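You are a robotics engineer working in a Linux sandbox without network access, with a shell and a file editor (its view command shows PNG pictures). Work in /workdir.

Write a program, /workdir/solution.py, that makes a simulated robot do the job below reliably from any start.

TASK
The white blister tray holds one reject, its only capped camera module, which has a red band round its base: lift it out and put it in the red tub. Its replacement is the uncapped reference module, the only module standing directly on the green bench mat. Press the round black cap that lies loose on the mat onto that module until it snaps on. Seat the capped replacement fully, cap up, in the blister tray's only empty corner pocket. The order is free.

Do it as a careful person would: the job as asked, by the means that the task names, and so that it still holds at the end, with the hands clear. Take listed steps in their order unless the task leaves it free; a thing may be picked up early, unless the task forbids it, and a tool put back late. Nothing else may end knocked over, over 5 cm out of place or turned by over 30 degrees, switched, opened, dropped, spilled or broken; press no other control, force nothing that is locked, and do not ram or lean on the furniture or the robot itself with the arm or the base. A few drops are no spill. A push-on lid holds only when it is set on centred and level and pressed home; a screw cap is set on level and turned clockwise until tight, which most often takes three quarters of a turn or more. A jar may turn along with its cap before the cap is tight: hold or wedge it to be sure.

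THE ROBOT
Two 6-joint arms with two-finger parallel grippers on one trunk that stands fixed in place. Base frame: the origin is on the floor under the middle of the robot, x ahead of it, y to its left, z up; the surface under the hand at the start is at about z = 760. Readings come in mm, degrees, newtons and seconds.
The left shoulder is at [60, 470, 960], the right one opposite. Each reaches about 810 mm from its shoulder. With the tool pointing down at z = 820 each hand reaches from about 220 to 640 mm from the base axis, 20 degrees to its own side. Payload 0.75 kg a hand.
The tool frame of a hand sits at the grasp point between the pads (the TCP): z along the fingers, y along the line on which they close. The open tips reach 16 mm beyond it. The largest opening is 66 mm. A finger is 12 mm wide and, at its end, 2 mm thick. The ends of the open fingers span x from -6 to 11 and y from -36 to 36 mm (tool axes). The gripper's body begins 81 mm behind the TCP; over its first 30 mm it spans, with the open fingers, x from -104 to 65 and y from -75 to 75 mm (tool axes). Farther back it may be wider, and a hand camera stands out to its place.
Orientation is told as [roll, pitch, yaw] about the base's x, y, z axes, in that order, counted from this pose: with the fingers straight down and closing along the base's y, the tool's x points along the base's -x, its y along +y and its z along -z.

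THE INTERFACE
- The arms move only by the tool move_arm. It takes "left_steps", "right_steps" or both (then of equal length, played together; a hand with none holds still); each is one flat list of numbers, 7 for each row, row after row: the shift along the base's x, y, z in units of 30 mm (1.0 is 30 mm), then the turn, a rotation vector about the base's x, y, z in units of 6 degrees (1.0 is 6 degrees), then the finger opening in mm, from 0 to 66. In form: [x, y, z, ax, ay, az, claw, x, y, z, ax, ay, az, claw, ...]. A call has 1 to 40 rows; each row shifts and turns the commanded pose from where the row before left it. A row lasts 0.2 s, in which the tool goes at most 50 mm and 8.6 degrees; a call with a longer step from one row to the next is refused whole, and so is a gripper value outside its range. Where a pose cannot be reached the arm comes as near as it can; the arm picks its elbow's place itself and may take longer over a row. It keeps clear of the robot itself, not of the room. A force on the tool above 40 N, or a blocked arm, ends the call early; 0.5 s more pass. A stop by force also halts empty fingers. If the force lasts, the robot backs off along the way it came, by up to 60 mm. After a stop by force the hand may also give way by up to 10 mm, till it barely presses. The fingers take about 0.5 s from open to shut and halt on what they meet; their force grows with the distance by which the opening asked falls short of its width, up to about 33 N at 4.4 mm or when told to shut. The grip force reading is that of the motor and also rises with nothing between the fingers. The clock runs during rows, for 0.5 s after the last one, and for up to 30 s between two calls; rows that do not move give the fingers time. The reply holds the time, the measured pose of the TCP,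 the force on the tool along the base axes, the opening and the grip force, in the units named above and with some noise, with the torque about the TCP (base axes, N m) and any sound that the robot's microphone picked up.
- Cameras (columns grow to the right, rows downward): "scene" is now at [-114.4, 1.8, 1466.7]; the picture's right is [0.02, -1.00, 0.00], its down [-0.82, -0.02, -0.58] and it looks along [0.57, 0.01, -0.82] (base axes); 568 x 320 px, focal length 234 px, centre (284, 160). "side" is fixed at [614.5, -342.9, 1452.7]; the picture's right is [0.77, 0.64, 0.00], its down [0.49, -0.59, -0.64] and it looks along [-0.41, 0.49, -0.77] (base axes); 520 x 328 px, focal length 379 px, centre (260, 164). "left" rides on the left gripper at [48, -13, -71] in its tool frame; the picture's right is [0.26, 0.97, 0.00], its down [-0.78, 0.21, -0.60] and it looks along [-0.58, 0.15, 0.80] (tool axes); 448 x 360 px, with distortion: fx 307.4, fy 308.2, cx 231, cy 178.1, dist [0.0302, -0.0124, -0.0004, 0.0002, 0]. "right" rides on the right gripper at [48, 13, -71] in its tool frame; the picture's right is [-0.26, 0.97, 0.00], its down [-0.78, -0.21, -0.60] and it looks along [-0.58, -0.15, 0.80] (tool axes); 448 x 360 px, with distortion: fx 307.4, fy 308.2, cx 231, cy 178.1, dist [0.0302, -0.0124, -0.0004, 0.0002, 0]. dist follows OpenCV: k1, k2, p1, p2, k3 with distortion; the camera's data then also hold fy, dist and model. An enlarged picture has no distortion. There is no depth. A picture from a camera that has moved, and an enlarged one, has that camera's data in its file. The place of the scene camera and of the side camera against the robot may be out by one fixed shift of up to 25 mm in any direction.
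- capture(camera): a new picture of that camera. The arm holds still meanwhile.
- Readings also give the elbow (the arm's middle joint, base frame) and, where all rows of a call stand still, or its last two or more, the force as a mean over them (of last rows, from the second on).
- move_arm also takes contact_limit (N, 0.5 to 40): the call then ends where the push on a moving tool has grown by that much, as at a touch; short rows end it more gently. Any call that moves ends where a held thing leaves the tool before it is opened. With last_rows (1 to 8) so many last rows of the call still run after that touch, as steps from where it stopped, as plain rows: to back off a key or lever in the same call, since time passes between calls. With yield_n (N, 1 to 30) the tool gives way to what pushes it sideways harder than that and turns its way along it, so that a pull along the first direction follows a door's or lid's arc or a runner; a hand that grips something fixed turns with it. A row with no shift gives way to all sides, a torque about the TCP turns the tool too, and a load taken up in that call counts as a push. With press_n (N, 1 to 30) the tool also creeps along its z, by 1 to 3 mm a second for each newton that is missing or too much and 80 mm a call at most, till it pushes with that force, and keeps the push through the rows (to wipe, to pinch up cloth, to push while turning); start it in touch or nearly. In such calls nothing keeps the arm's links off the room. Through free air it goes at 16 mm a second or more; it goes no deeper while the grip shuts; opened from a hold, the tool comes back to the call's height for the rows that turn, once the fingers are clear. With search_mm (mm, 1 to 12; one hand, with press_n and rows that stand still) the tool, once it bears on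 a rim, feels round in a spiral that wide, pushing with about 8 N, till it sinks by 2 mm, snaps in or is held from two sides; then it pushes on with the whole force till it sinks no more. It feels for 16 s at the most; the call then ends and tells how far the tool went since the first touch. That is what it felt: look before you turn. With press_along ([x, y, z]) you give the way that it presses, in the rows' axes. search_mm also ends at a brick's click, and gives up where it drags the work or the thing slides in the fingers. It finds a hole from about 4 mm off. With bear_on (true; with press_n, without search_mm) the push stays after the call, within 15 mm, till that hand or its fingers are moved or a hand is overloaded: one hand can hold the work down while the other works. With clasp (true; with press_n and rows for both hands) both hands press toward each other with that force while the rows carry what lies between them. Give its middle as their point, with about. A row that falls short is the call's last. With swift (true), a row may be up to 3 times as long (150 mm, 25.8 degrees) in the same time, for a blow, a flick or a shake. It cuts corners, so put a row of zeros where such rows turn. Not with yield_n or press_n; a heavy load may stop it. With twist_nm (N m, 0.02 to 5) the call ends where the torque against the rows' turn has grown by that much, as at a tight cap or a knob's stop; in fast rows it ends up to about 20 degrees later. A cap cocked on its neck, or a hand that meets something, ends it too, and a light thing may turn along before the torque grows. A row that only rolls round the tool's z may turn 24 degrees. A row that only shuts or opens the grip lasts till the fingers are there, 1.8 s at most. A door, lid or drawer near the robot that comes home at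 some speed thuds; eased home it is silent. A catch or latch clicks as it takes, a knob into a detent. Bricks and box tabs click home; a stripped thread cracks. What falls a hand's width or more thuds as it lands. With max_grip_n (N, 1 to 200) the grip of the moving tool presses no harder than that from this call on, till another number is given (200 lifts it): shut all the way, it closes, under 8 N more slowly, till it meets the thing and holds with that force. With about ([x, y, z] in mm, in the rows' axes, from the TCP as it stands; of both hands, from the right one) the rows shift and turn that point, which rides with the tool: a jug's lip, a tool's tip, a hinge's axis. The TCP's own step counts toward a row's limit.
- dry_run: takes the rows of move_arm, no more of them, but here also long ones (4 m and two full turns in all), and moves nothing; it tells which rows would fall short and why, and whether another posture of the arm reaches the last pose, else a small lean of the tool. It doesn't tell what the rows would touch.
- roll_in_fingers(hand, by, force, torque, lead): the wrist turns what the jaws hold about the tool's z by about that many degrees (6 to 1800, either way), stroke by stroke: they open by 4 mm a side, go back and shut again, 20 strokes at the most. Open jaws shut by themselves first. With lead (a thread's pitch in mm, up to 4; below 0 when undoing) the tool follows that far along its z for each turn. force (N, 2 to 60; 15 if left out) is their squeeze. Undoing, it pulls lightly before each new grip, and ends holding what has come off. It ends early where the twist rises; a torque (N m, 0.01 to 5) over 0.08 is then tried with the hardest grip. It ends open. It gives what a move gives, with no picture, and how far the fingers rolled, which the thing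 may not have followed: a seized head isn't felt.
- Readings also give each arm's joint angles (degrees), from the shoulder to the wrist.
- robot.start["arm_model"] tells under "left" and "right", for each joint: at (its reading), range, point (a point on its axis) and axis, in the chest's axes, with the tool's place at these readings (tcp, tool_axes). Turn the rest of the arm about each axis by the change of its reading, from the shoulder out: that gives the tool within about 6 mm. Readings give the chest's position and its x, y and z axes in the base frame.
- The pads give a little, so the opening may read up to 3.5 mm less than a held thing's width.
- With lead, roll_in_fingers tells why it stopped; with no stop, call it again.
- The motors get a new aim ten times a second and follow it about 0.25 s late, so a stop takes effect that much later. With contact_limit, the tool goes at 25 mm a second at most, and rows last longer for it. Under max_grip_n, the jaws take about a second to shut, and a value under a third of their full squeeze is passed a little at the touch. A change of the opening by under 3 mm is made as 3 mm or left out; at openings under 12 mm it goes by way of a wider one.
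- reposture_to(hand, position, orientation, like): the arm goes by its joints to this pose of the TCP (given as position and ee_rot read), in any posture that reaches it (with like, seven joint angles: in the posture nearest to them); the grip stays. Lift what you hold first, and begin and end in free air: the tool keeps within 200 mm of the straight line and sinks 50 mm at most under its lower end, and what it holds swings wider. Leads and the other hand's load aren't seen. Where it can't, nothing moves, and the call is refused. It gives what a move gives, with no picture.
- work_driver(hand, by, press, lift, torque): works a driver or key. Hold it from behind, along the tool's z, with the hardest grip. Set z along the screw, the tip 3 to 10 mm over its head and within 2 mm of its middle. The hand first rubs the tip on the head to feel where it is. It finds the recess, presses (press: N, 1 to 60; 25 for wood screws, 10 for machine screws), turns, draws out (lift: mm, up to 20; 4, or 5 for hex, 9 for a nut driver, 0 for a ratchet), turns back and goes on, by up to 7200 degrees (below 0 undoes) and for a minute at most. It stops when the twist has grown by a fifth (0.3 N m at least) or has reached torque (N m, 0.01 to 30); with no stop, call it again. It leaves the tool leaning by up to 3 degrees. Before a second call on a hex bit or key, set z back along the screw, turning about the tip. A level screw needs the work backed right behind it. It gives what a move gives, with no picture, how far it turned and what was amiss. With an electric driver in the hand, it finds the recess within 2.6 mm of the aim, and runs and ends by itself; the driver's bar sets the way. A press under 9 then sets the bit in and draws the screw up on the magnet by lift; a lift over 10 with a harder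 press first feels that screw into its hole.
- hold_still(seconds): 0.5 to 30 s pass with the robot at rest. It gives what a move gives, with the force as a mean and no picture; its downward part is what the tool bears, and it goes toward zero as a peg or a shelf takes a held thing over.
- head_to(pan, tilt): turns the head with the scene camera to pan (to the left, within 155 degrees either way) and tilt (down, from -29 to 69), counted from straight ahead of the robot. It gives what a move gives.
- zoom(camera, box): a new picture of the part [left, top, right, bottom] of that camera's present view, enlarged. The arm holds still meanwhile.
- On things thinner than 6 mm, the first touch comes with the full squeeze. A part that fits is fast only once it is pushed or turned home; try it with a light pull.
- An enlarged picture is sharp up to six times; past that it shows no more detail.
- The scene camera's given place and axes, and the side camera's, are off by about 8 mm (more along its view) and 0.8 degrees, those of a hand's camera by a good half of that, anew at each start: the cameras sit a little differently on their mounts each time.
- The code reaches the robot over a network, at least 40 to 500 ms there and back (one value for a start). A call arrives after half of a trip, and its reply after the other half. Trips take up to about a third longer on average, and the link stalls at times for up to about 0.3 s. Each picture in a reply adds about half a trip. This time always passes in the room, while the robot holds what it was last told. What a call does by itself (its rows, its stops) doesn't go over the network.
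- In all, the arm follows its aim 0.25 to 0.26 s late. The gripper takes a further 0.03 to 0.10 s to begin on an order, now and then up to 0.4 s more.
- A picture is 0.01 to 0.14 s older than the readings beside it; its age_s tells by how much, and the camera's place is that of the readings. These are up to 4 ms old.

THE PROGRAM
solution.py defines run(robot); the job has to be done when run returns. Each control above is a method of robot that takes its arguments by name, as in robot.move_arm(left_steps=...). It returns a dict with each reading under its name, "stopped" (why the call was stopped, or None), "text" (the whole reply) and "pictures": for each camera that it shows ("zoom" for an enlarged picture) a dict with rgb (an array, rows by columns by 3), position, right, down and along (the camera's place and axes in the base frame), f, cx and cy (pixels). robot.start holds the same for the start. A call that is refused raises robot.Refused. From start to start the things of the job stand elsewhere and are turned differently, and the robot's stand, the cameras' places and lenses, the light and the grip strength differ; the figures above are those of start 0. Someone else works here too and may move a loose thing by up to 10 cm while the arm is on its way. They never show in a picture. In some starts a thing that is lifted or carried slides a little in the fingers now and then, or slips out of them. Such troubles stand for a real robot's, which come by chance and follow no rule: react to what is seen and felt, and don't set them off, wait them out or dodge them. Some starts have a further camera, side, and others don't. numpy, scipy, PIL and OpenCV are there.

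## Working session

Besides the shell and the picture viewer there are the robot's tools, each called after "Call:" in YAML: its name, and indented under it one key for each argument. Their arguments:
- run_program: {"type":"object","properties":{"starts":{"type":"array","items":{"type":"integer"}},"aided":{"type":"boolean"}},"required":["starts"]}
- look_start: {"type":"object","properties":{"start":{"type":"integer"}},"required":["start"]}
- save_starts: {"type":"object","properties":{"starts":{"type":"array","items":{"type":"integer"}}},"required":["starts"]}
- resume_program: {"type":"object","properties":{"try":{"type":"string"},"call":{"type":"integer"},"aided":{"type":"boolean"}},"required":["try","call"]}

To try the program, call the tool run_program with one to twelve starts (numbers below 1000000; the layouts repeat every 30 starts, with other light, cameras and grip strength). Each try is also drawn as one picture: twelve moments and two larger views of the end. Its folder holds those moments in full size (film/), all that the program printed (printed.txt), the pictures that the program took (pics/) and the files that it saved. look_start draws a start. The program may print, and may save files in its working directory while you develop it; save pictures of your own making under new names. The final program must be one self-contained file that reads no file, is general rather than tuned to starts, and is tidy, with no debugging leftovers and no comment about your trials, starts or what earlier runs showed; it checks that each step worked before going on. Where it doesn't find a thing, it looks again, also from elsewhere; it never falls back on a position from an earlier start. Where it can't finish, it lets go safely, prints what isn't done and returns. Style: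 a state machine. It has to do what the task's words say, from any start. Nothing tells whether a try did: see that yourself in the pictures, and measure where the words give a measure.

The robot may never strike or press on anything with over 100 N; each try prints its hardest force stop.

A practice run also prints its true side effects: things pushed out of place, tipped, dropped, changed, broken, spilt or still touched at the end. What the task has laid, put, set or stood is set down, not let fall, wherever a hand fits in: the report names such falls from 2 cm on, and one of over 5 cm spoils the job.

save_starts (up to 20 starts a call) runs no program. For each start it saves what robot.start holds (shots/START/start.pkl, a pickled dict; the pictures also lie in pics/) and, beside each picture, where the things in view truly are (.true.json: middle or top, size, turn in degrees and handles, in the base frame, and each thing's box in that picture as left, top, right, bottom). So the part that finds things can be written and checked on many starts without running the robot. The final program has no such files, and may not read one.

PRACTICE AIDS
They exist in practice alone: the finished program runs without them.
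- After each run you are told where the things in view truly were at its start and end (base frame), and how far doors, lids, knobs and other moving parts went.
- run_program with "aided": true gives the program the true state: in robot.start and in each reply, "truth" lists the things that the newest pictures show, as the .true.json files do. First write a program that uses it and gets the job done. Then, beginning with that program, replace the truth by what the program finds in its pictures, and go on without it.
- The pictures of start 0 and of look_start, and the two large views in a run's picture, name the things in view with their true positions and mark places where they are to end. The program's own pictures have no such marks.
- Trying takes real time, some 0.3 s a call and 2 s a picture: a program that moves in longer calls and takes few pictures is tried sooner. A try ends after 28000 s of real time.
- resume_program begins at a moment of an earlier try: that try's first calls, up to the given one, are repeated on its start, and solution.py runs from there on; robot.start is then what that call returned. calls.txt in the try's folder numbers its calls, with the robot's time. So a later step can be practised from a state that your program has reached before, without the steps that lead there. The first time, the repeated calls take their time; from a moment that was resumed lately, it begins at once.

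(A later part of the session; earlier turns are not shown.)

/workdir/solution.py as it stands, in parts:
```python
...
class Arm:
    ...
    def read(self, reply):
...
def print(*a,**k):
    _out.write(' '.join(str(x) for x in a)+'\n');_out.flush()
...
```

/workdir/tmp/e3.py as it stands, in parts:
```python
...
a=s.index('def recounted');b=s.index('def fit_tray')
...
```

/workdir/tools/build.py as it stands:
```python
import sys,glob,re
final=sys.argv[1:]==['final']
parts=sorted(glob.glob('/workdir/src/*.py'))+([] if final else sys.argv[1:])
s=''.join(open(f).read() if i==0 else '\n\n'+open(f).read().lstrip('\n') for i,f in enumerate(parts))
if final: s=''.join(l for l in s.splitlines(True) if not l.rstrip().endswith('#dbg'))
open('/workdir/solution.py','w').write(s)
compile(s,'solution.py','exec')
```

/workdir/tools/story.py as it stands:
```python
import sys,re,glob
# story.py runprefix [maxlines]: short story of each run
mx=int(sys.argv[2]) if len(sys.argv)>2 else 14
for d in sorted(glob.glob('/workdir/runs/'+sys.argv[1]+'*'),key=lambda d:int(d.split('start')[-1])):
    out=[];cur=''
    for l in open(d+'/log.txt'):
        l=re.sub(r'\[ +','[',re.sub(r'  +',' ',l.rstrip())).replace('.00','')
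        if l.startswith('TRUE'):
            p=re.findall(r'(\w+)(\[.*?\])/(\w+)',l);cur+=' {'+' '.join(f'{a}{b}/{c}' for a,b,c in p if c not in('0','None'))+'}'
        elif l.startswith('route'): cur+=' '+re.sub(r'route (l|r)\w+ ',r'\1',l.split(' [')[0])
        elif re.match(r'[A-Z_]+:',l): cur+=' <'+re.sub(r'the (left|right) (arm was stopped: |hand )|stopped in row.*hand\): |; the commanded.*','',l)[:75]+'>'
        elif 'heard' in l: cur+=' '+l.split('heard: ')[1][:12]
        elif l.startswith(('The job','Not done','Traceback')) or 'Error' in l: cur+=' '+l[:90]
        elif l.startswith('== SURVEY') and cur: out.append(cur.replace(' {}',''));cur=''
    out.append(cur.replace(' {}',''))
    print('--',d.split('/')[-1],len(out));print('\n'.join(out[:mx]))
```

Call:
run_program:
  starts: [160,161,162,163,164,165,166,167,168,169,158]
  aided: true

```text
start 160: the program ran to its end; ended at 173 s after 181 calls; force stops 0; side effects: none; picture: runs/036_start160/film.png
truly, at the start (base frame, mm): red-banded reject module middle [382.0, -103.0, 771.0], turned -90.0 degrees; reject tub middle [335.0, 94.0, 777.0], turned -175.0 degrees; reference module middle [469.0, 133.0, 770.0], turned -152.0 degrees; fourth end pocket top [382.0, -36.0, 761.0], turned 90.0 degrees; round cap middle [382.0, -103.0, 778.0], turned -90.0 degrees; camera module middle [382.0, -170.0, 771.0], turned 90.0 degrees; camera module middle [381.0, -204.0, 771.0], turned 89.0 degrees; camera module middle [416.0, -171.0, 771.0], turned 88.0 degrees; camera module middle [416.0, -204.0, 771.0], turned 85.0 degrees; camera module middle [449.0, -137.0, 771.0], turned 98.0 degrees; camera module middle [450.0, -171.0, 771.0], turned 93.0 degrees; camera module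 middle [450.0, -104.0, 771.0], turned 88.0 degrees; camera module middle [450.0, -205.0, 771.0], turned 97.0 degrees; camera module middle [450.0, -70.0, 771.0], turned 90.0 degrees; camera module middle [483.0, -137.0, 771.0], turned 98.0 degrees; camera module middle [449.0, -36.0, 771.0], turned 91.0 degrees
truly, at the end (base frame, mm): red-banded reject module middle [333.0, 88.0, 774.0], turned -73.0 degrees; reject tub middle [335.0, 94.0, 777.0], turned -175.0 degrees; reference module middle [384.0, -39.0, 771.0], turned -167.0 degrees; fourth end pocket top [383.0, -39.0, 761.0], turned 90.0 degrees; camera module middle [383.0, -207.0, 771.0], turned 89.0 degrees; camera module middle [417.0, -207.0, 771.0], turned 86.0 degrees; camera module middle [383.0, -173.0, 771.0], turned 90.0 degrees; camera module middle [451.0, -207.0, 771.0], turned 97.0 degrees; camera module middle [417.0, -173.0, 771.0], turned 88.0 degrees; round cap middle [333.0, 88.0, 781.0], turned -73.0 degrees; camera module middle [451.0, -173.0, 771.0], turned 94.0 degrees; camera module middle [485.0, -206.0, 771.0], turned 86.0 degrees; camera module middle [450.0, -139.0, 771.0], turned 99.0 degrees; camera module middle [485.0, -173.0, 771.0], turned 90.0 degrees; camera module middle [519.0, -206.0, 771.0], turned 91.0 degrees; camera module middle [484.0, -139.0, 771.0], turned 98.0 degrees

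start 161: the program ran to its end; ended at 164 s after 159 calls; force stops 0; side effects: none; picture: runs/036_start161/film.png
truly, at the start (base frame, mm): red-banded reject module middle [382.0, -103.0, 771.0], turned -90.0 degrees; reject tub middle [368.0, 49.0, 777.0], turned 84.0 degrees; reference module middle [297.0, 163.0, 770.0], turned 65.0 degrees; fourth end pocket top [382.0, -36.0, 761.0], turned 90.0 degrees; round cap middle [382.0, -103.0, 778.0], turned -90.0 degrees; camera module middle [382.0, -170.0, 771.0], turned 90.0 degrees; camera module middle [449.0, -36.0, 771.0], turned 91.0 degrees; camera module middle [450.0, -70.0, 771.0], turned 90.0 degrees; camera module middle [450.0, -104.0, 771.0], turned 88.0 degrees; camera module middle [416.0, -171.0, 771.0], turned 88.0 degrees; camera module middle [381.0, -205.0, 771.0], turned 89.0 degrees; camera module middle [449.0, -137.0, 771.0], turned 98.0 degrees; camera module middle [483.0, -36.0, 771.0], turned 89.0 degrees; camera module middle [484.0, -69.0, 771.0], turned 90.0 degrees; camera module middle [416.0, -204.0, 771.0], turned 85.0 degrees; camera module middle [450.0, -171.0, 771.0], turned 93.0 degrees
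truly, at the end (base frame, mm): red-banded reject module middle [329.0, 133.0, 774.0], turned -53.0 degrees; reject tub middle [328.0, 131.0, 777.0], turned 85.0 degrees; reference module middle [381.0, -38.0, 771.0], turned 46.0 degrees; fourth end pocket top [382.0, -37.0, 761.0], turned 90.0 degrees; camera module middle [382.0, -206.0, 771.0], turned 89.0 degrees; camera module middle [417.0, -205.0, 771.0], turned 86.0 degrees; camera module middle [382.0, -171.0, 771.0], turned 90.0 degrees; round cap middle [329.0, 133.0, 781.0], turned -53.0 degrees; camera module middle [450.0, -206.0, 771.0], turned 97.0 degrees; camera module middle [417.0, -172.0, 771.0], turned 88.0 degrees; camera module middle [450.0, -172.0, 771.0], turned 93.0 degrees; camera module middle [484.0, -205.0, 771.0], turned 86.0 degrees; camera module middle [484.0, -172.0, 771.0], turned 90.0 degrees; camera module middle [450.0, -138.0, 771.0], turned 98.0 degrees; camera module middle [518.0, -205.0, 771.0], turned 91.0 degrees; camera module middle [483.0, -138.0, 771.0], turned 98.0 degrees

start 162: the program ran to its end; ended at 209 s after 182 calls; force stops 0; side effects: none; picture: runs/036_start162/film.png
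truly, at the start (base frame, mm): red-banded reject module middle [382.0, -203.0, 771.0], turned -90.0 degrees; reject tub middle [307.0, 25.0, 777.0], turned -52.0 degrees; reference module middle [498.0, 50.0, 770.0], turned 11.0 degrees; fourth end pocket top [382.0, -136.0, 761.0], turned 90.0 degrees; round cap middle [420.0, 80.0, 766.0], turned -90.0 degrees; round cap middle [382.0, -203.0, 778.0], turned -90.0 degrees; camera module middle [449.0, -136.0, 771.0], turned 91.0 degrees; camera module middle [382.0, -270.0, 771.0], turned 90.0 degrees; camera module middle [450.0, -170.0, 771.0], turned 90.0 degrees; camera module middle [450.0, -204.0, 771.0], turned 88.0 degrees; camera module middle [416.0, -271.0, 771.0], turned 88.0 degrees; camera module middle [381.0, -304.0, 771.0], turned 89.0 degrees; camera module middle [449.0, -237.0, 771.0], turned 98.0 degrees; camera module middle [483.0, -136.0, 771.0], turned 89.0 degrees; camera module middle [484.0, -169.0, 771.0], turned 90.0 degrees; camera module middle [483.0, -204.0, 771.0], turned 95.0 degrees
truly, at the end (base frame, mm): red-banded reject module middle [311.0, 24.0, 774.0], turned -72.0 degrees; reject tub middle [307.0, 25.0, 777.0], turned -52.0 degrees; reference module middle [385.0, -132.0, 771.0], turned -36.0 degrees; fourth end pocket top [384.0, -133.0, 761.0], turned 89.0 degrees; camera module middle [382.0, -302.0, 771.0], turned 88.0 degrees; camera module middle [382.0, -267.0, 771.0], turned 89.0 degrees; camera module middle [416.0, -302.0, 771.0], turned 85.0 degrees; camera module middle [417.0, -268.0, 771.0], turned 87.0 degrees; camera module middle [450.0, -303.0, 771.0], turned 96.0 degrees; camera module middle [450.0, -269.0, 771.0], turned 93.0 degrees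; camera module middle [450.0, -235.0, 771.0], turned 98.0 degrees; camera module middle [484.0, -302.0, 771.0], turned 85.0 degrees; camera module middle [484.0, -269.0, 771.0], turned 89.0 degrees; camera module middle [451.0, -201.0, 771.0], turned 88.0 degrees; round cap middle [385.0, -132.0, 778.0], turned -136.0 degrees; camera module middle [484.0, -235.0, 771.0], turned 97.0 degrees

start 163: the program ran to its end; ended at 226 s after 150 calls; force stops 0; side effects: none; picture: runs/036_start163/film.png
truly, at the start (base frame, mm): red-banded reject module middle [382.0, -3.0, 771.0], turned -90.0 degrees; reject tub middle [307.0, 215.0, 777.0], turned -131.0 degrees; reference module middle [474.0, 231.0, 770.0], turned 85.0 degrees; fourth end pocket top [382.0, 64.0, 761.0], turned 90.0 degrees; round cap middle [382.0, -3.0, 778.0], turned -90.0 degrees; camera module middle [382.0, -70.0, 771.0], turned 90.0 degrees; camera module middle [381.0, -104.0, 771.0], turned 89.0 degrees; camera module middle [416.0, -71.0, 771.0], turned 88.0 degrees; camera module middle [416.0, -104.0, 771.0], turned 85.0 degrees; camera module middle [450.0, -71.0, 771.0], turned 93.0 degrees; camera module middle [449.0, -37.0, 771.0], turned 98.0 degrees; camera module middle [450.0, -105.0, 771.0], turned 97.0 degrees; camera module middle [450.0, -4.0, 771.0], turned 88.0 degrees; camera module middle [450.0, 30.0, 771.0], turned 90.0 degrees; camera module middle [484.0, -71.0, 771.0], turned 90.0 degrees; camera module middle [483.0, -37.0, 771.0], turned 98.0 degrees
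truly, at the end (base frame, mm): red-banded reject module middle [307.0, 213.0, 774.0], turned -86.0 degrees; reject tub middle [307.0, 215.0, 777.0], turned -131.0 degrees; reference module middle [383.0, 61.0, 771.0], turned 61.0 degrees; fourth end pocket top [383.0, 62.0, 761.0], turned 90.0 degrees; round cap middle [307.0, 213.0, 781.0], turned -87.0 degrees; camera module middle [383.0, -107.0, 771.0], turned 89.0 degrees; camera module middle [417.0, -107.0, 771.0], turned 86.0 degrees; round cap middle [383.0, 61.0, 778.0], turned -114.0 degrees; camera module middle [383.0, -73.0, 771.0], turned 90.0 degrees; camera module middle [451.0, -107.0, 771.0], turned 97.0 degrees; camera module middle [417.0, -73.0, 771.0], turned 88.0 degrees; round cap middle [592.0, -466.0, 770.0], turned -90.0 degrees; camera module middle [485.0, -106.0, 771.0], turned 86.0 degrees; cap tub middle [600.0, -485.0, 785.0], turned -90.0 degrees; camera module middle [450.0, 62.0, 771.0], turned 91.0 degrees; round cap middle [594.0, -500.0, 770.0], turned -90.0 degrees

start 164: the program ran to its end; ended at 219 s after 186 calls; force stops 0; side effects: none; picture: runs/036_start164/film.png
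truly, at the start (base frame, mm): red-banded reject module middle [432.0, -203.0, 771.0], turned -90.0 degrees; reject tub middle [340.0, 25.0, 777.0], turned 96.0 degrees; reference module middle [399.0, 130.0, 770.0], turned 165.0 degrees; fourth end pocket top [432.0, -136.0, 761.0], turned 90.0 degrees; round cap middle [470.0, 80.0, 766.0], turned -90.0 degrees; round cap middle [432.0, -203.0, 778.0], turned -90.0 degrees; camera module middle [432.0, -270.0, 771.0], turned 90.0 degrees; camera module middle [431.0, -305.0, 771.0], turned 89.0 degrees; camera module middle [466.0, -271.0, 771.0], turned 88.0 degrees; camera module middle [500.0, -170.0, 771.0], turned 90.0 degrees; camera module middle [499.0, -136.0, 771.0], turned 91.0 degrees; camera module middle [500.0, -204.0, 771.0], turned 88.0 degrees; camera module middle [499.0, -237.0, 771.0], turned 98.0 degrees; camera module middle [466.0, -304.0, 771.0], turned 85.0 degrees; camera module middle [500.0, -271.0, 771.0], turned 93.0 degrees; camera module middle [534.0, -169.0, 771.0], turned 90.0 degrees
truly, at the end (base frame, mm): red-banded reject module middle [387.0, -46.0, 774.0], turned -67.0 degrees; reject tub middle [383.0, -51.0, 777.0], turned 94.0 degrees; reference module middle [434.0, -134.0, 771.0], turned 142.0 degrees; fourth end pocket top [433.0, -135.0, 761.0], turned 90.0 degrees; camera module middle [432.0, -304.0, 771.0], turned 89.0 degrees; camera module middle [432.0, -269.0, 771.0], turned 90.0 degrees; camera module middle [466.0, -304.0, 771.0], turned 85.0 degrees; camera module middle [466.0, -270.0, 771.0], turned 88.0 degrees; camera module middle [500.0, -304.0, 771.0], turned 96.0 degrees; camera module middle [500.0, -270.0, 771.0], turned 93.0 degrees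; camera module middle [500.0, -236.0, 771.0], turned 98.0 degrees; camera module middle [534.0, -304.0, 771.0], turned 86.0 degrees; round cap middle [434.0, -134.0, 778.0], turned -113.0 degrees; camera module middle [534.0, -270.0, 771.0], turned 89.0 degrees; camera module middle [500.0, -203.0, 771.0], turned 88.0 degrees; camera module middle [533.0, -236.0, 771.0], turned 97.0 degrees

start 165: the program ran to its end; ended at 205 s after 186 calls; force stops 0; side effects: none; picture: runs/036_start165/film.png
truly, at the start (base frame, mm): red-banded reject module middle [382.0, -203.0, 771.0], turned -90.0 degrees; reject tub middle [322.0, 69.0, 777.0], turned -77.0 degrees; reference module middle [466.0, -35.0, 770.0], turned 21.0 degrees; fourth end pocket top [382.0, -136.0, 761.0], turned 90.0 degrees; round cap middle [420.0, 80.0, 766.0], turned -90.0 degrees; round cap middle [382.0, -203.0, 778.0], turned -90.0 degrees; camera module middle [382.0, -270.0, 771.0], turned 90.0 degrees; camera module middle [450.0, -170.0, 771.0], turned 90.0 degrees; camera module middle [449.0, -136.0, 771.0], turned 91.0 degrees; camera module middle [450.0, -204.0, 771.0], turned 88.0 degrees; camera module middle [416.0, -271.0, 771.0], turned 88.0 degrees; camera module middle [449.0, -237.0, 771.0], turned 98.0 degrees; camera module middle [381.0, -304.0, 771.0], turned 89.0 degrees; camera module middle [484.0, -169.0, 771.0], turned 90.0 degrees; camera module middle [483.0, -136.0, 771.0], turned 89.0 degrees; camera module middle [483.0, -204.0, 771.0], turned 95.0 degrees
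truly, at the end (base frame, mm): red-banded reject module middle [326.0, 69.0, 774.0], turned -54.0 degrees; reject tub middle [322.0, 69.0, 777.0], turned -77.0 degrees; reference module middle [384.0, -133.0, 771.0], turned 20.0 degrees; fourth end pocket top [383.0, -134.0, 761.0], turned 90.0 degrees; camera module middle [381.0, -303.0, 771.0], turned 89.0 degrees; camera module middle [382.0, -269.0, 771.0], turned 90.0 degrees; camera module middle [416.0, -303.0, 771.0], turned 85.0 degrees; camera module middle [416.0, -269.0, 771.0], turned 88.0 degrees; camera module middle [450.0, -304.0, 771.0], turned 96.0 degrees; camera module middle [450.0, -270.0, 771.0], turned 93.0 degrees; camera module middle [483.0, -303.0, 771.0], turned 86.0 degrees; camera module middle [449.0, -236.0, 771.0], turned 98.0 degrees; camera module middle [484.0, -270.0, 771.0], turned 89.0 degrees; camera module middle [450.0, -202.0, 771.0], turned 88.0 degrees; round cap middle [384.0, -133.0, 778.0], turned -156.0 degrees; camera module middle [483.0, -236.0, 771.0], turned 97.0 degrees

start 166: the program ran to its end; ended at 193 s after 148 calls; force stops 0; side effects: none; picture: runs/036_start166/film.png
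truly, at the start (base frame, mm): red-banded reject module middle [432.0, -153.0, 771.0], turned -90.0 degrees; reject tub middle [328.0, -34.0, 777.0], turned -15.0 degrees; reference module middle [493.0, 40.0, 770.0], turned -90.0 degrees; fourth end pocket top [432.0, -86.0, 761.0], turned 90.0 degrees; round cap middle [470.0, 130.0, 766.0], turned -90.0 degrees; camera module middle [499.0, -86.0, 771.0], turned 91.0 degrees; round cap middle [432.0, -153.0, 778.0], turned -90.0 degrees; camera module middle [432.0, -220.0, 771.0], turned 90.0 degrees; camera module middle [533.0, -86.0, 771.0], turned 89.0 degrees; camera module middle [500.0, -120.0, 771.0], turned 90.0 degrees; camera module middle [431.0, -255.0, 771.0], turned 89.0 degrees; camera module middle [466.0, -221.0, 771.0], turned 88.0 degrees; camera module middle [466.0, -254.0, 771.0], turned 85.0 degrees; camera module middle [534.0, -119.0, 771.0], turned 90.0 degrees; camera module middle [567.0, -86.0, 771.0], turned 85.0 degrees; camera module middle [500.0, -154.0, 771.0], turned 88.0 degrees
truly, at the end (base frame, mm): red-banded reject module middle [336.0, -35.0, 774.0], turned -59.0 degrees; reject tub middle [328.0, -34.0, 777.0], turned -15.0 degrees; reference module middle [435.0, -84.0, 771.0], turned -75.0 degrees; fourth end pocket top [433.0, -85.0, 761.0], turned 90.0 degrees; camera module middle [432.0, -254.0, 771.0], turned 89.0 degrees; camera module middle [432.0, -220.0, 771.0], turned 90.0 degrees; camera module middle [466.0, -254.0, 771.0], turned 85.0 degrees; camera module middle [467.0, -220.0, 771.0], turned 88.0 degrees; camera module middle [500.0, -254.0, 771.0], turned 97.0 degrees; camera module middle [500.0, -220.0, 771.0], turned 93.0 degrees;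 camera module middle [534.0, -254.0, 771.0], turned 86.0 degrees; camera module middle [500.0, -186.0, 771.0], turned 98.0 degrees; camera module middle [534.0, -220.0, 771.0], turned 89.0 degrees; camera module middle [500.0, -153.0, 771.0], turned 88.0 degrees; round cap middle [435.0, -84.0, 778.0], turned -78.0 degrees; camera module middle [568.0, -254.0, 771.0], turned 91.0 degrees

start 167: the program ran to its end; ended at 232 s after 179 calls; force stops 0; side effects: none; picture: runs/036_start167/film.png
truly, at the start (base frame, mm): red-banded reject module middle [382.0, -203.0, 771.0], turned -90.0 degrees; reject tub middle [289.0, -5.0, 777.0], turned -111.0 degrees; reference module middle [432.0, -56.0, 770.0], turned 175.0 degrees; fourth end pocket top [382.0, -136.0, 761.0], turned 90.0 degrees; round cap middle [382.0, -203.0, 778.0], turned -90.0 degrees; camera module middle [382.0, -270.0, 771.0], turned 90.0 degrees; camera module middle [416.0, -271.0, 771.0], turned 88.0 degrees; camera module middle [450.0, -204.0, 771.0], turned 88.0 degrees; camera module middle [449.0, -237.0, 771.0], turned 98.0 degrees; camera module middle [381.0, -305.0, 771.0], turned 89.0 degrees; camera module middle [450.0, -170.0, 771.0], turned 90.0 degrees; camera module middle [450.0, -271.0, 771.0], turned 93.0 degrees; camera module middle [416.0, -304.0, 771.0], turned 85.0 degrees; round cap middle [420.0, 80.0, 766.0], turned -90.0 degrees; camera module middle [449.0, -136.0, 771.0], turned 91.0 degrees; camera module middle [483.0, -204.0, 771.0], turned 95.0 degrees
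truly, at the end (base frame, mm): red-banded reject module middle [291.0, -3.0, 774.0], turned -74.0 degrees; reject tub middle [289.0, -5.0, 777.0], turned -111.0 degrees; reference module middle [385.0, -132.0, 771.0], turned -168.0 degrees; fourth end pocket top [383.0, -133.0, 761.0], turned 90.0 degrees; camera module middle [381.0, -302.0, 771.0], turned 88.0 degrees; camera module middle [382.0, -268.0, 771.0], turned 89.0 degrees; camera module middle [416.0, -302.0, 771.0], turned 85.0 degrees; camera module middle [416.0, -269.0, 771.0], turned 87.0 degrees; camera module middle [450.0, -303.0, 771.0], turned 96.0 degrees; camera module middle [450.0, -269.0, 771.0], turned 93.0 degrees; camera module middle [483.0, -303.0, 771.0], turned 85.0 degrees; camera module middle [450.0, -235.0, 771.0], turned 98.0 degrees; camera module middle [484.0, -269.0, 771.0], turned 89.0 degrees; camera module middle [450.0, -202.0, 771.0], turned 88.0 degrees; camera module middle [483.0, -235.0, 771.0], turned 97.0 degrees; round cap middle [385.0, -132.0, 778.0], turned -89.0 degrees

start 168: the program ran to its end; ended at 222 s after 186 calls; force stops 0; side effects: none; picture: runs/036_start168/film.png
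truly, at the start (base frame, mm): red-banded reject module middle [482.0, -153.0, 771.0], turned -90.0 degrees; reject tub middle [381.0, -7.0, 777.0], turned -80.0 degrees; reference module middle [500.0, 189.0, 770.0], turned 164.0 degrees; fourth end pocket top [482.0, -86.0, 761.0], turned 90.0 degrees; round cap middle [482.0, -153.0, 778.0], turned -90.0 degrees; camera module middle [482.0, -220.0, 771.0], turned 90.0 degrees; round cap middle [520.0, 130.0, 766.0], turned -90.0 degrees; camera module middle [481.0, -255.0, 771.0], turned 89.0 degrees; camera module middle [516.0, -221.0, 771.0], turned 88.0 degrees; camera module middle [516.0, -254.0, 771.0], turned 85.0 degrees; camera module middle [550.0, -154.0, 771.0], turned 88.0 degrees; camera module middle [549.0, -187.0, 771.0], turned 98.0 degrees; camera module middle [550.0, -120.0, 771.0], turned 90.0 degrees; camera module middle [550.0, -221.0, 771.0], turned 93.0 degrees; camera module middle [549.0, -86.0, 771.0], turned 91.0 degrees; camera module middle [550.0, -255.0, 771.0], turned 97.0 degrees
truly, at the end (base frame, mm): red-banded reject module middle [387.0, -6.0, 774.0], turned -61.0 degrees; reject tub middle [381.0, -7.0, 777.0], turned -80.0 degrees; reference module middle [484.0, -83.0, 771.0], turned 139.0 degrees; fourth end pocket top [483.0, -84.0, 761.0], turned 90.0 degrees; camera module middle [482.0, -252.0, 771.0], turned 88.0 degrees; camera module middle [482.0, -218.0, 771.0], turned 90.0 degrees; camera module middle [516.0, -253.0, 771.0], turned 85.0 degrees; camera module middle [516.0, -219.0, 771.0], turned 87.0 degrees; camera module middle [550.0, -253.0, 771.0], turned 96.0 degrees; camera module middle [550.0, -219.0, 771.0], turned 93.0 degrees;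 camera module middle [584.0, -253.0, 771.0], turned 85.0 degrees; camera module middle [550.0, -185.0, 771.0], turned 98.0 degrees; camera module middle [584.0, -219.0, 771.0], turned 89.0 degrees; round cap middle [484.0, -83.0, 778.0], turned -110.0 degrees; camera module middle [550.0, -152.0, 771.0], turned 88.0 degrees; camera module middle [583.0, -186.0, 771.0], turned 97.0 degrees

start 169: the program ran to its end; ended at 249 s after 160 calls; force stops 0; side effects: none; picture: runs/036_start169/film.png
truly, at the start (base frame, mm): red-banded reject module middle [382.0, -103.0, 771.0], turned -90.0 degrees; reject tub middle [427.0, 72.0, 777.0], turned 34.0 degrees; reference module middle [483.0, 211.0, 770.0], turned 153.0 degrees; fourth end pocket top [382.0, -36.0, 761.0], turned 90.0 degrees; round cap middle [420.0, 180.0, 766.0], turned -90.0 degrees; round cap middle [382.0, -103.0, 778.0], turned -90.0 degrees; camera module middle [382.0, -170.0, 771.0], turned 90.0 degrees; round cap middle [614.0, 84.0, 785.0], turned -150.0 degrees; camera module middle [381.0, -205.0, 771.0], turned 89.0 degrees; camera module middle [416.0, -171.0, 771.0], turned 88.0 degrees; round cap middle [607.0, 49.0, 785.0], turned 80.0 degrees; camera module middle [450.0, -70.0, 771.0], turned 90.0 degrees; camera module middle [450.0, -104.0, 771.0], turned 88.0 degrees; camera module middle [449.0, -36.0, 771.0], turned 91.0 degrees; camera module middle [449.0, -137.0, 771.0], turned 98.0 degrees; camera module middle [607.0, 49.0, 778.0], turned 80.0 degrees
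truly, at the end (base frame, mm): red-banded reject module middle [426.0, 67.0, 774.0], turned -107.0 degrees; reject tub middle [427.0, 72.0, 777.0], turned 34.0 degrees; reference module middle [384.0, -38.0, 771.0], turned 129.0 degrees; fourth end pocket top [383.0, -37.0, 761.0], turned 90.0 degrees; camera module middle [383.0, -206.0, 771.0], turned 89.0 degrees; camera module middle [417.0, -206.0, 771.0], turned 85.0 degrees; camera module middle [383.0, -171.0, 771.0], turned 90.0 degrees; camera module middle [451.0, -206.0, 771.0], turned 97.0 degrees; camera module middle [417.0, -172.0, 771.0], turned 88.0 degrees; camera module middle [451.0, -172.0, 771.0], turned 93.0 degrees; camera module middle [485.0, -205.0, 771.0], turned 86.0 degrees; camera module middle [450.0, -138.0, 771.0], turned 98.0 degrees; camera module middle [485.0, -172.0, 771.0], turned 90.0 degrees; camera module middle [518.0, -205.0, 771.0], turned 91.0 degrees; camera module middle [484.0, -138.0, 771.0], turned 98.0 degrees; camera module middle [451.0, -105.0, 771.0], turned 88.0 degrees

start 158: the program ran to its end; ended at 196 s after 147 calls; force stops 0; side effects: none; picture: runs/036_start158/film.png
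truly, at the start (base frame, mm): red-banded reject module middle [432.0, -53.0, 771.0], turned -90.0 degrees; reject tub middle [372.0, 141.0, 777.0], turned 43.0 degrees; reference module middle [520.0, 179.0, 770.0], turned -123.0 degrees; fourth end pocket top [432.0, 14.0, 761.0], turned 90.0 degrees; round cap middle [470.0, 230.0, 766.0], turned -90.0 degrees; round cap middle [432.0, -53.0, 778.0], turned -90.0 degrees; camera module middle [499.0, 14.0, 771.0], turned 91.0 degrees; camera module middle [432.0, -120.0, 771.0], turned 90.0 degrees; camera module middle [431.0, -154.0, 771.0], turned 89.0 degrees; camera module middle [533.0, 14.0, 771.0], turned 89.0 degrees; camera module middle [500.0, -20.0, 771.0], turned 90.0 degrees; camera module middle [466.0, -121.0, 771.0], turned 88.0 degrees; camera module middle [466.0, -154.0, 771.0], turned 85.0 degrees; camera module middle [567.0, 14.0, 771.0], turned 85.0 degrees; camera module middle [500.0, -54.0, 771.0], turned 88.0 degrees; camera module middle [534.0, -19.0, 771.0], turned 90.0 degrees
truly, at the end (base frame, mm): red-banded reject module middle [372.0, 136.0, 774.0], turned -89.0 degrees; reject tub middle [372.0, 141.0, 777.0], turned 43.0 degrees; reference module middle [434.0, 13.0, 771.0], turned -137.0 degrees; fourth end pocket top [432.0, 14.0, 761.0], turned 90.0 degrees; round cap middle [372.0, 136.0, 781.0], turned -89.0 degrees; camera module middle [432.0, -155.0, 771.0], turned 89.0 degrees; camera module middle [466.0, -155.0, 771.0], turned 85.0 degrees; camera module middle [432.0, -120.0, 771.0], turned 90.0 degrees; camera module middle [500.0, -155.0, 771.0], turned 97.0 degrees; camera module middle [466.0, -121.0, 771.0], turned 88.0 degrees; camera module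 middle [500.0, -121.0, 771.0], turned 93.0 degrees; camera module middle [534.0, -154.0, 771.0], turned 86.0 degrees; camera module middle [500.0, -87.0, 771.0], turned 98.0 degrees; camera module middle [534.0, -121.0, 771.0], turned 90.0 degrees
```

```bash
cd /workdir; python3 tools/story.py 036 14 | cut -c1-170 | paste -sd' ' | sed 's/-- /\n/g'; for s in runs/036*; do echo -n "${s:14} seat $(grep -cE '^  seat ' $s/log.txt) press $(grep -cE '^  press ' $s/log.txt) "; grep TRUE $s/log.txt | tail -1; done; cat runs/036_start163/printed.txt; ls runs/036_start163
```

```text
036_start158 4  l0.1 PRESS_CAP snap  l0.1 SEAT  l2.9 DISCARD  The job is done. 
036_start160 4  l0.1 PRESS_CAP snap  l0.2 SEAT  r3.5 DISCARD  The job is done. 
036_start161 4  l0.1 PRESS_CAP snap  l1.9 SEAT  r3.4 DISCARD  The job is done. 
036_start162 5  l0.2 PRESS_CAP snap  l0.2 SET_ASIDE  r0.0 SEAT  r1.5 DISCARD  The job is done. 
036_start163 4  l0.1 PRESS_CAP snap  l0.1 SEAT  l1.2 DISCARD  The job is done. 
036_start164 5  l0.0 PRESS_CAP snap  l0.0 SET_ASIDE  r0.2 SEAT  r0.9 DISCARD  The job is done. 
036_start165 5  l1.2 SET_ASIDE  r0.0 PRESS_CAP snap  r0.0 SEAT  r1.6 DISCARD  The job is done. 
036_start166 4  l0.0 PRESS_CAP snap  r4.5 SEAT  r1.4 DISCARD  The job is done. 
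036_start167 5  l2.4 PRESS_CAP snap  r0.0 SEAT  r0.7 DISCARD <DISCARD: the held thing left the tool>  r0.7 DISCARD  The job is done. 
036_start168 5  l0.0 PRESS_CAP snap  l0.0 SET_ASIDE  r6.7 SEAT  r1.0 DISCARD  The job is done. 
036_start169 4  l0.0 PRESS_CAP snap  l0.0 SEAT  r4.0 DISCARD  The job is done.
158 seat 8 press 8 TRUE rou[ 434   13  778]/0 ref[ 434   13  771]/0 red[ 372  136  774]/0 rej[ 372  141  777]/0
160 seat 14 press 14 TRUE rou[384 -39 778]/0 ref[384 -39 771]/0 red[ 333   88  774]/0 rej[ 335   94  777]/0
161 seat 14 press 8 TRUE rou[381 -38 778]/0 ref[381 -38 771]/0 red[ 329  133  774]/0 rej[ 328  131  777]/0
162 seat 8 press 8 TRUE rou[ 385 -132  778]/0 ref[ 385 -132  771]/0 red[ 311   24  774]/0 rej[ 307   25  777]/0
163 seat 8 press 8 TRUE rou[ 383   61  778]/0 ref[ 383   61  771]/0 red[ 307  213  774]/0 rej[ 307  215  777]/0
164 seat 8 press 8 TRUE rou[ 434 -134  778]/0 ref[ 434 -134  771]/0 red[387 -46 774]/0 rej[383 -51 777]/0
165 seat 8 press 8 TRUE rou[ 384 -133  778]/0 ref[ 384 -133  771]/0 red[ 326   69  774]/0 rej[ 322   69  777]/0
166 seat 8 press 8 TRUE rou[435 -84 778]/0 ref[435 -84 771]/0 red[336 -35 774]/0 rej[328 -34 777]/0
167 seat 8 press 8 TRUE rou[ 385 -132  778]/0 ref[ 385 -132  771]/0 red[291  -3 774]/0 rej[289  -5 777]/0
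168 seat 8 press 8 TRUE rou[484 -83 778]/0 ref[484 -83 771]/0 red[387  -6 774]/0 rej[381  -7 777]/0
169 seat 8 press 14 TRUE rou[384 -38 778]/0 ref[384 -38 771]/0 red[ 426   67  774]/0 rej[ 427   72  777]/0
calls.txt
data.pkl
film
film.png
log.txt
pics
printed.txt
solution.py
```

```bash
cd /workdir; python3 tools/build.py final; wc -l solution.py; awk 'length>120' solution.py; grep -nE "dbg|truth|traceback|open\(|pickle|TODO|robot\.tag|\.rel\(" solution.py; grep -n "print(" solution.py; python3 - <<'E'
import ast,re,builtins
s=open('solution.py').read();t=ast.parse(s)
words=re.findall(r'[A-Za-z_]\w*',re.sub(r'""".*?"""','',s,flags=re.S))
from collections import Counter
c=Counter(words)
defs=set()
for n in ast.walk(t):
    if isinstance(n,(ast.FunctionDef,ast.ClassDef)): defs.add(n.name)
    if isinstance(n,ast.Name) and isinstance(n.ctx,ast.Store): defs.add(n.id)
    if isinstance(n,ast.Attribute) and isinstance(n.ctx,ast.Store): defs.add(n.attr)
    if isinstance(n,ast.alias): defs.add((n.asname or n.name))
    if isinstance(n,ast.arg): defs.add(n.arg)
print('once:',[d for d in defs if c[d]==1])
loads={n.attr for n in ast.walk(t) if isinstance(n,ast.Attribute) and isinstance(n.ctx,ast.Load)}
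print('attr never read:',{n.attr for n in ast.walk(t) if isinstance(n,ast.Attribute) and isinstance(n.ctx,ast.Store)}-loads)
for f in ast.walk(t):
    if isinstance(f,ast.FunctionDef):
        st={n.id for n in ast.walk(f) if isinstance(n,ast.Name) and isinstance(n.ctx,ast.Store)}|{a.arg for a in f.args.args}
        ld={n.id for n in ast.walk(f) if isinstance(n,ast.Name) and isinstance(n.ctx,ast.Load)}
        u=st-ld-{'_','self'}
        if u: print(f.name,u)
print('undefined:',{n.id for n in ast.walk(t) if isinstance(n,ast.Name)}-defs-set(dir(builtins))-{'trouble'})
E
sed -n 1,162p src/40_models.py
```

```text
1933 solution.py
1681:                print(f"{state.name}: {trouble}")
1853:            print("PRESS_CAP: the cap was not heard to snap on")
1928:        print("Not done: " + "; ".join(left) if left else "The job is done.")
once: ['__getitem__']
attr never read: set()
undefined: set()


# ---------------------------------------------------------------------------
# Shapes of the fingers, the cap, the modules, the tray and the tub
# ---------------------------------------------------------------------------

TIP = np.array([2.85, 0.0, 16.0])     # the middle between the fingertips, in tool axes
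CAP_RADIUS, CAP_HEIGHT = 11.875, 11.25
MODULE_RADIUS, MODULE_HEIGHT = 12.6, 20.0
CAP_SEAT = 12.0               # height of a seated cap's lower rim above the module's foot
PITCH, ROWS, COLUMNS, TRAY_BORDER, POCKET_RIM = 33.75, 8, 6, 21.9, 14.83
TRAY_SIZE = np.array([ROWS - 1, COLUMNS - 1]) * PITCH + 2 * TRAY_BORDER
TRAY_HEIGHT, POCKET_DEPTH = 11.0, 10.0
TUB_SIZE, TUB_HEIGHT = np.array([90.0, 110.0]), 35.0

MODULE_SOLIDS = [(11.6, 8.8, 11.5), (10.0, 11.5, 20.8)]


def finger_edges(opening):
    """Outline of both fingertips, in tool axes, as the hand's camera sees it."""
    parts = []
    for side in (-1, 1):
        near, far = (TIP + (x, side * opening / 2, 0) for x in (5.08, -5.08))
        outer = near + (0, side * 1.37, 0)
        out_way, in_way = np.array([0.189, side * 0.443, -1]), np.array([-0.351, side * 0.096, -1])
        parts += [Edges.line(near - (0.8, 0, 0), far + (0.8, 0, 0), UP, ANY, 0.4),
                  Edges.line(outer + out_way, outer + 24 * out_way, (0, side, 0), ANY, 0.8),
                  Edges.line(far + in_way, far + 28 * in_way, (-1, 0, 0), ANY, 1.0)]
    return Edges.join(parts)


def finger_solids(opening):
    """Corners of the space that each finger takes up, in tool axes."""
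    return [np.array([TIP + (x * (6.5 + spread * rise), side * (opening / 2 + y + flare * rise), 1.5 - rise)
                      for rise in (0, 62) for x, spread in ((1, 0.19), (-1, 0.36))
                      for y, flare in ((-1.5, 0.09), (3, 0.45))]) for side in (-1, 1)]


def box_corners(size, height):
    return np.array(list(itertools.product((-size[0] / 2, size[0] / 2), (-size[1] / 2, size[1] / 2), (0, height))))


def cap_edges(eye):
    """The rings on a cap's top, from the middle of its lower rim."""
    ring = Edges.ring
    return Edges.join([
        ring(7.16, CAP_HEIGHT, BRIGHTER).arc(eye, most=0), ring(6.14, 11.15, DARKER).arc(eye, 0.3),
        ring(9.84, 11.05, DARKER).arc(eye, 0.3), ring(9.84, 11.05, ANY).arc(eye, most=0.3),
        ring(10.67, 7.93, BRIGHTER).arc(eye, 0.1),
        ring(CAP_RADIUS, 7.43, DARKER).arc(eye, 0.3), ring(CAP_RADIUS, 7.43, ANY).arc(eye, -0.2, 0.3)])


def mouth_edges(eye):
    """The rim of a cap that lies open side up."""
    ring = Edges.ring
    return Edges.join([
        ring(11.8, 0, DARKER).arc(eye, 0.1), ring(11.8, 0, ANY).arc(eye, most=0.1),
        ring(10.55, 0, BRIGHTER).arc(eye, most=0.2), ring(10.55, 0, ANY).arc(eye, 0.2)])


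def module_edges(eye):
    """The light band round the reference module's base, with its bright upper rim."""
    ring = Edges.ring
    return Edges.join([ring(12.6, 1.54, DARKER).arc(eye, 0.2), ring(12.33, 8.84, BRIGHTER, 96),
                       ring(12.65, 8.84, DARKER, 96).arc(eye, most=0.25)]).seen_from(eye, MODULE_SOLIDS)


def seated_cap_edges(eye):
    return cap_edges(eye - UP * CAP_SEAT).raised(CAP_SEAT)


def band_edges(eye):
    """What shows of the light band under a cap."""
    return module_edges(eye).arc(eye, 0.3)


def replacement_edges(eye):
    return Edges.join([seated_cap_edges(eye), band_edges(eye)])


class Shape:
    """A turned part, with its origin in the middle of its foot."""

    def __init__(self, name, outline, rings, banded, standing, upturned=None):
        self.name, self.outline = name, np.array(outline)
        self.standing, self.upturned = standing, upturned   # give the edges that show best in these poses
        self.height = outline[-1][1]
        self.middle = UP * self.height / 2
        self.hull = np.concatenate([Edges.ring(radius, z, ANY, 16).points for radius, z in outline])
        parts = [Edges.ring(radius, z, ANY, 48) for radius, z in rings]
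        for z, way in BAND_RIMS if banded else ():
            rim = Edges.ring(MODULE_RADIUS, z, ANY, 64)
            parts.append(Edges(rim.points, rim.along, way, DARKER))
        self.rings = Edges.join(parts)

    def tumbled(self, eye):
        """Its rings and the outline of its walls, as far as they show from any side."""
        parts, bearing, distance = [self.rings], math.atan2(eye[1], eye[0]), math.hypot(eye[0], eye[1])
        for (radius, low), (above, high) in zip(self.outline, self.outline[1:]):
            for side in (-1, 1) if radius == above and distance > 3 * radius else ():
                out = turn(UP * (bearing + side * math.acos(radius / distance)))[:, 0]
                start, end = (out * radius + UP * z for z in (low + 0.4, high - 0.4))
                parts.append(Edges.line(start, end, out, ANY, 1.0))
        edges = Edges.join(parts)
        sight = edges.points[:, None] + unit(eye - edges.points)[:, None] * np.arange(0.7, 24, 1.2)[:, None]
        solid = np.interp(sight[..., 2], self.outline[:, 1], self.outline[:, 0], 0, 0)
        return edges[~(np.hypot(sight[..., 0], sight[..., 1]) < solid - 0.2).any(1)]

    def edges_for(self, pose):
        if abs(pose.up[2]) < 0.82:
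            return self.tumbled
        return self.standing if pose.up[2] > 0 else self.upturned or self.tumbled

    def underside(self, pose):
        """The point below its middle that is level with its lowest point."""
        return at_height(pose.to_world(self.middle), pose.to_world(self.hull)[:, 2].min())


def on_module(profile):
    return [(radius, z + CAP_SEAT) for radius, z in profile]


BAND_RIMS = [(1.5, -UP), (8.87, UP)]    # their heights, and the ways that lead off the band

# Outlines and sharp rings, as pairs of radius and height
CAP_OUTLINE = [(CAP_RADIUS, 0.0), (CAP_RADIUS, 7.43), (10.67, 7.93), (10.67, 10.3), (9.84, 11.05)]
CAP_RINGS = [(11.8, 0.0), (10.6, 0.0), (CAP_RADIUS, 7.43), (10.8, 8.0), (9.84, 11.05), (7.16, CAP_HEIGHT)]
BASE_OUTLINE = [(11.85, 0.7), (MODULE_RADIUS, 1.5), (MODULE_RADIUS, 8.87), (11.6, 8.9), (11.6, 11.5)]
BARREL_OUTLINE = [(10.0, 11.6), (10.0, MODULE_HEIGHT)]
MODULE_RINGS = [BASE_OUTLINE[0], BASE_OUTLINE[-1], BARREL_OUTLINE[-1]]
CAPPED_FORM = (BASE_OUTLINE + on_module(CAP_OUTLINE), BASE_OUTLINE[:1] + on_module(CAP_RINGS), True)

CAP = Shape("loose cap", CAP_OUTLINE, CAP_RINGS, False, cap_edges, mouth_edges)
MODULE = Shape("uncapped module", BASE_OUTLINE + BARREL_OUTLINE, MODULE_RINGS, True, module_edges)
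CAPPED = Shape("capped module", *CAPPED_FORM, seated_cap_edges)
REPLACEMENT = Shape("capped replacement", *CAPPED_FORM, replacement_edges)


def stands(pose):
    return angle_between(pose.up, UP) < 15


def seen_by(view, edges):
    """The model that fit_edges takes, for edges that depend on the eye's place."""
    return lambda pose: edges(pose.to_local(view.position))


def tub_edges(eye):
    """The tub's outline: the foot of the walls that face the eye, and the rim of the others."""
    parts = []
    for axis, side in itertools.product((0, 1), (-1, 1)):
        out, along = side * np.eye(3)[[axis, 1 - axis]]
        middle = out * TUB_SIZE[axis] / 2 + UP * (0 if eye @ out > TUB_SIZE[axis] / 2 else TUB_HEIGHT)
        half = along * (TUB_SIZE[1 - axis] / 2 - 10)
        parts.append(Edges.line(middle - half, middle + half, out, GREENER, 1.5))
    return Edges.join(parts)


def pocket_centre(row, column):
    return np.array([(row - (ROWS - 1) / 2) * PITCH, (column - (COLUMNS - 1) / 2) * PITCH, 0.0])
```

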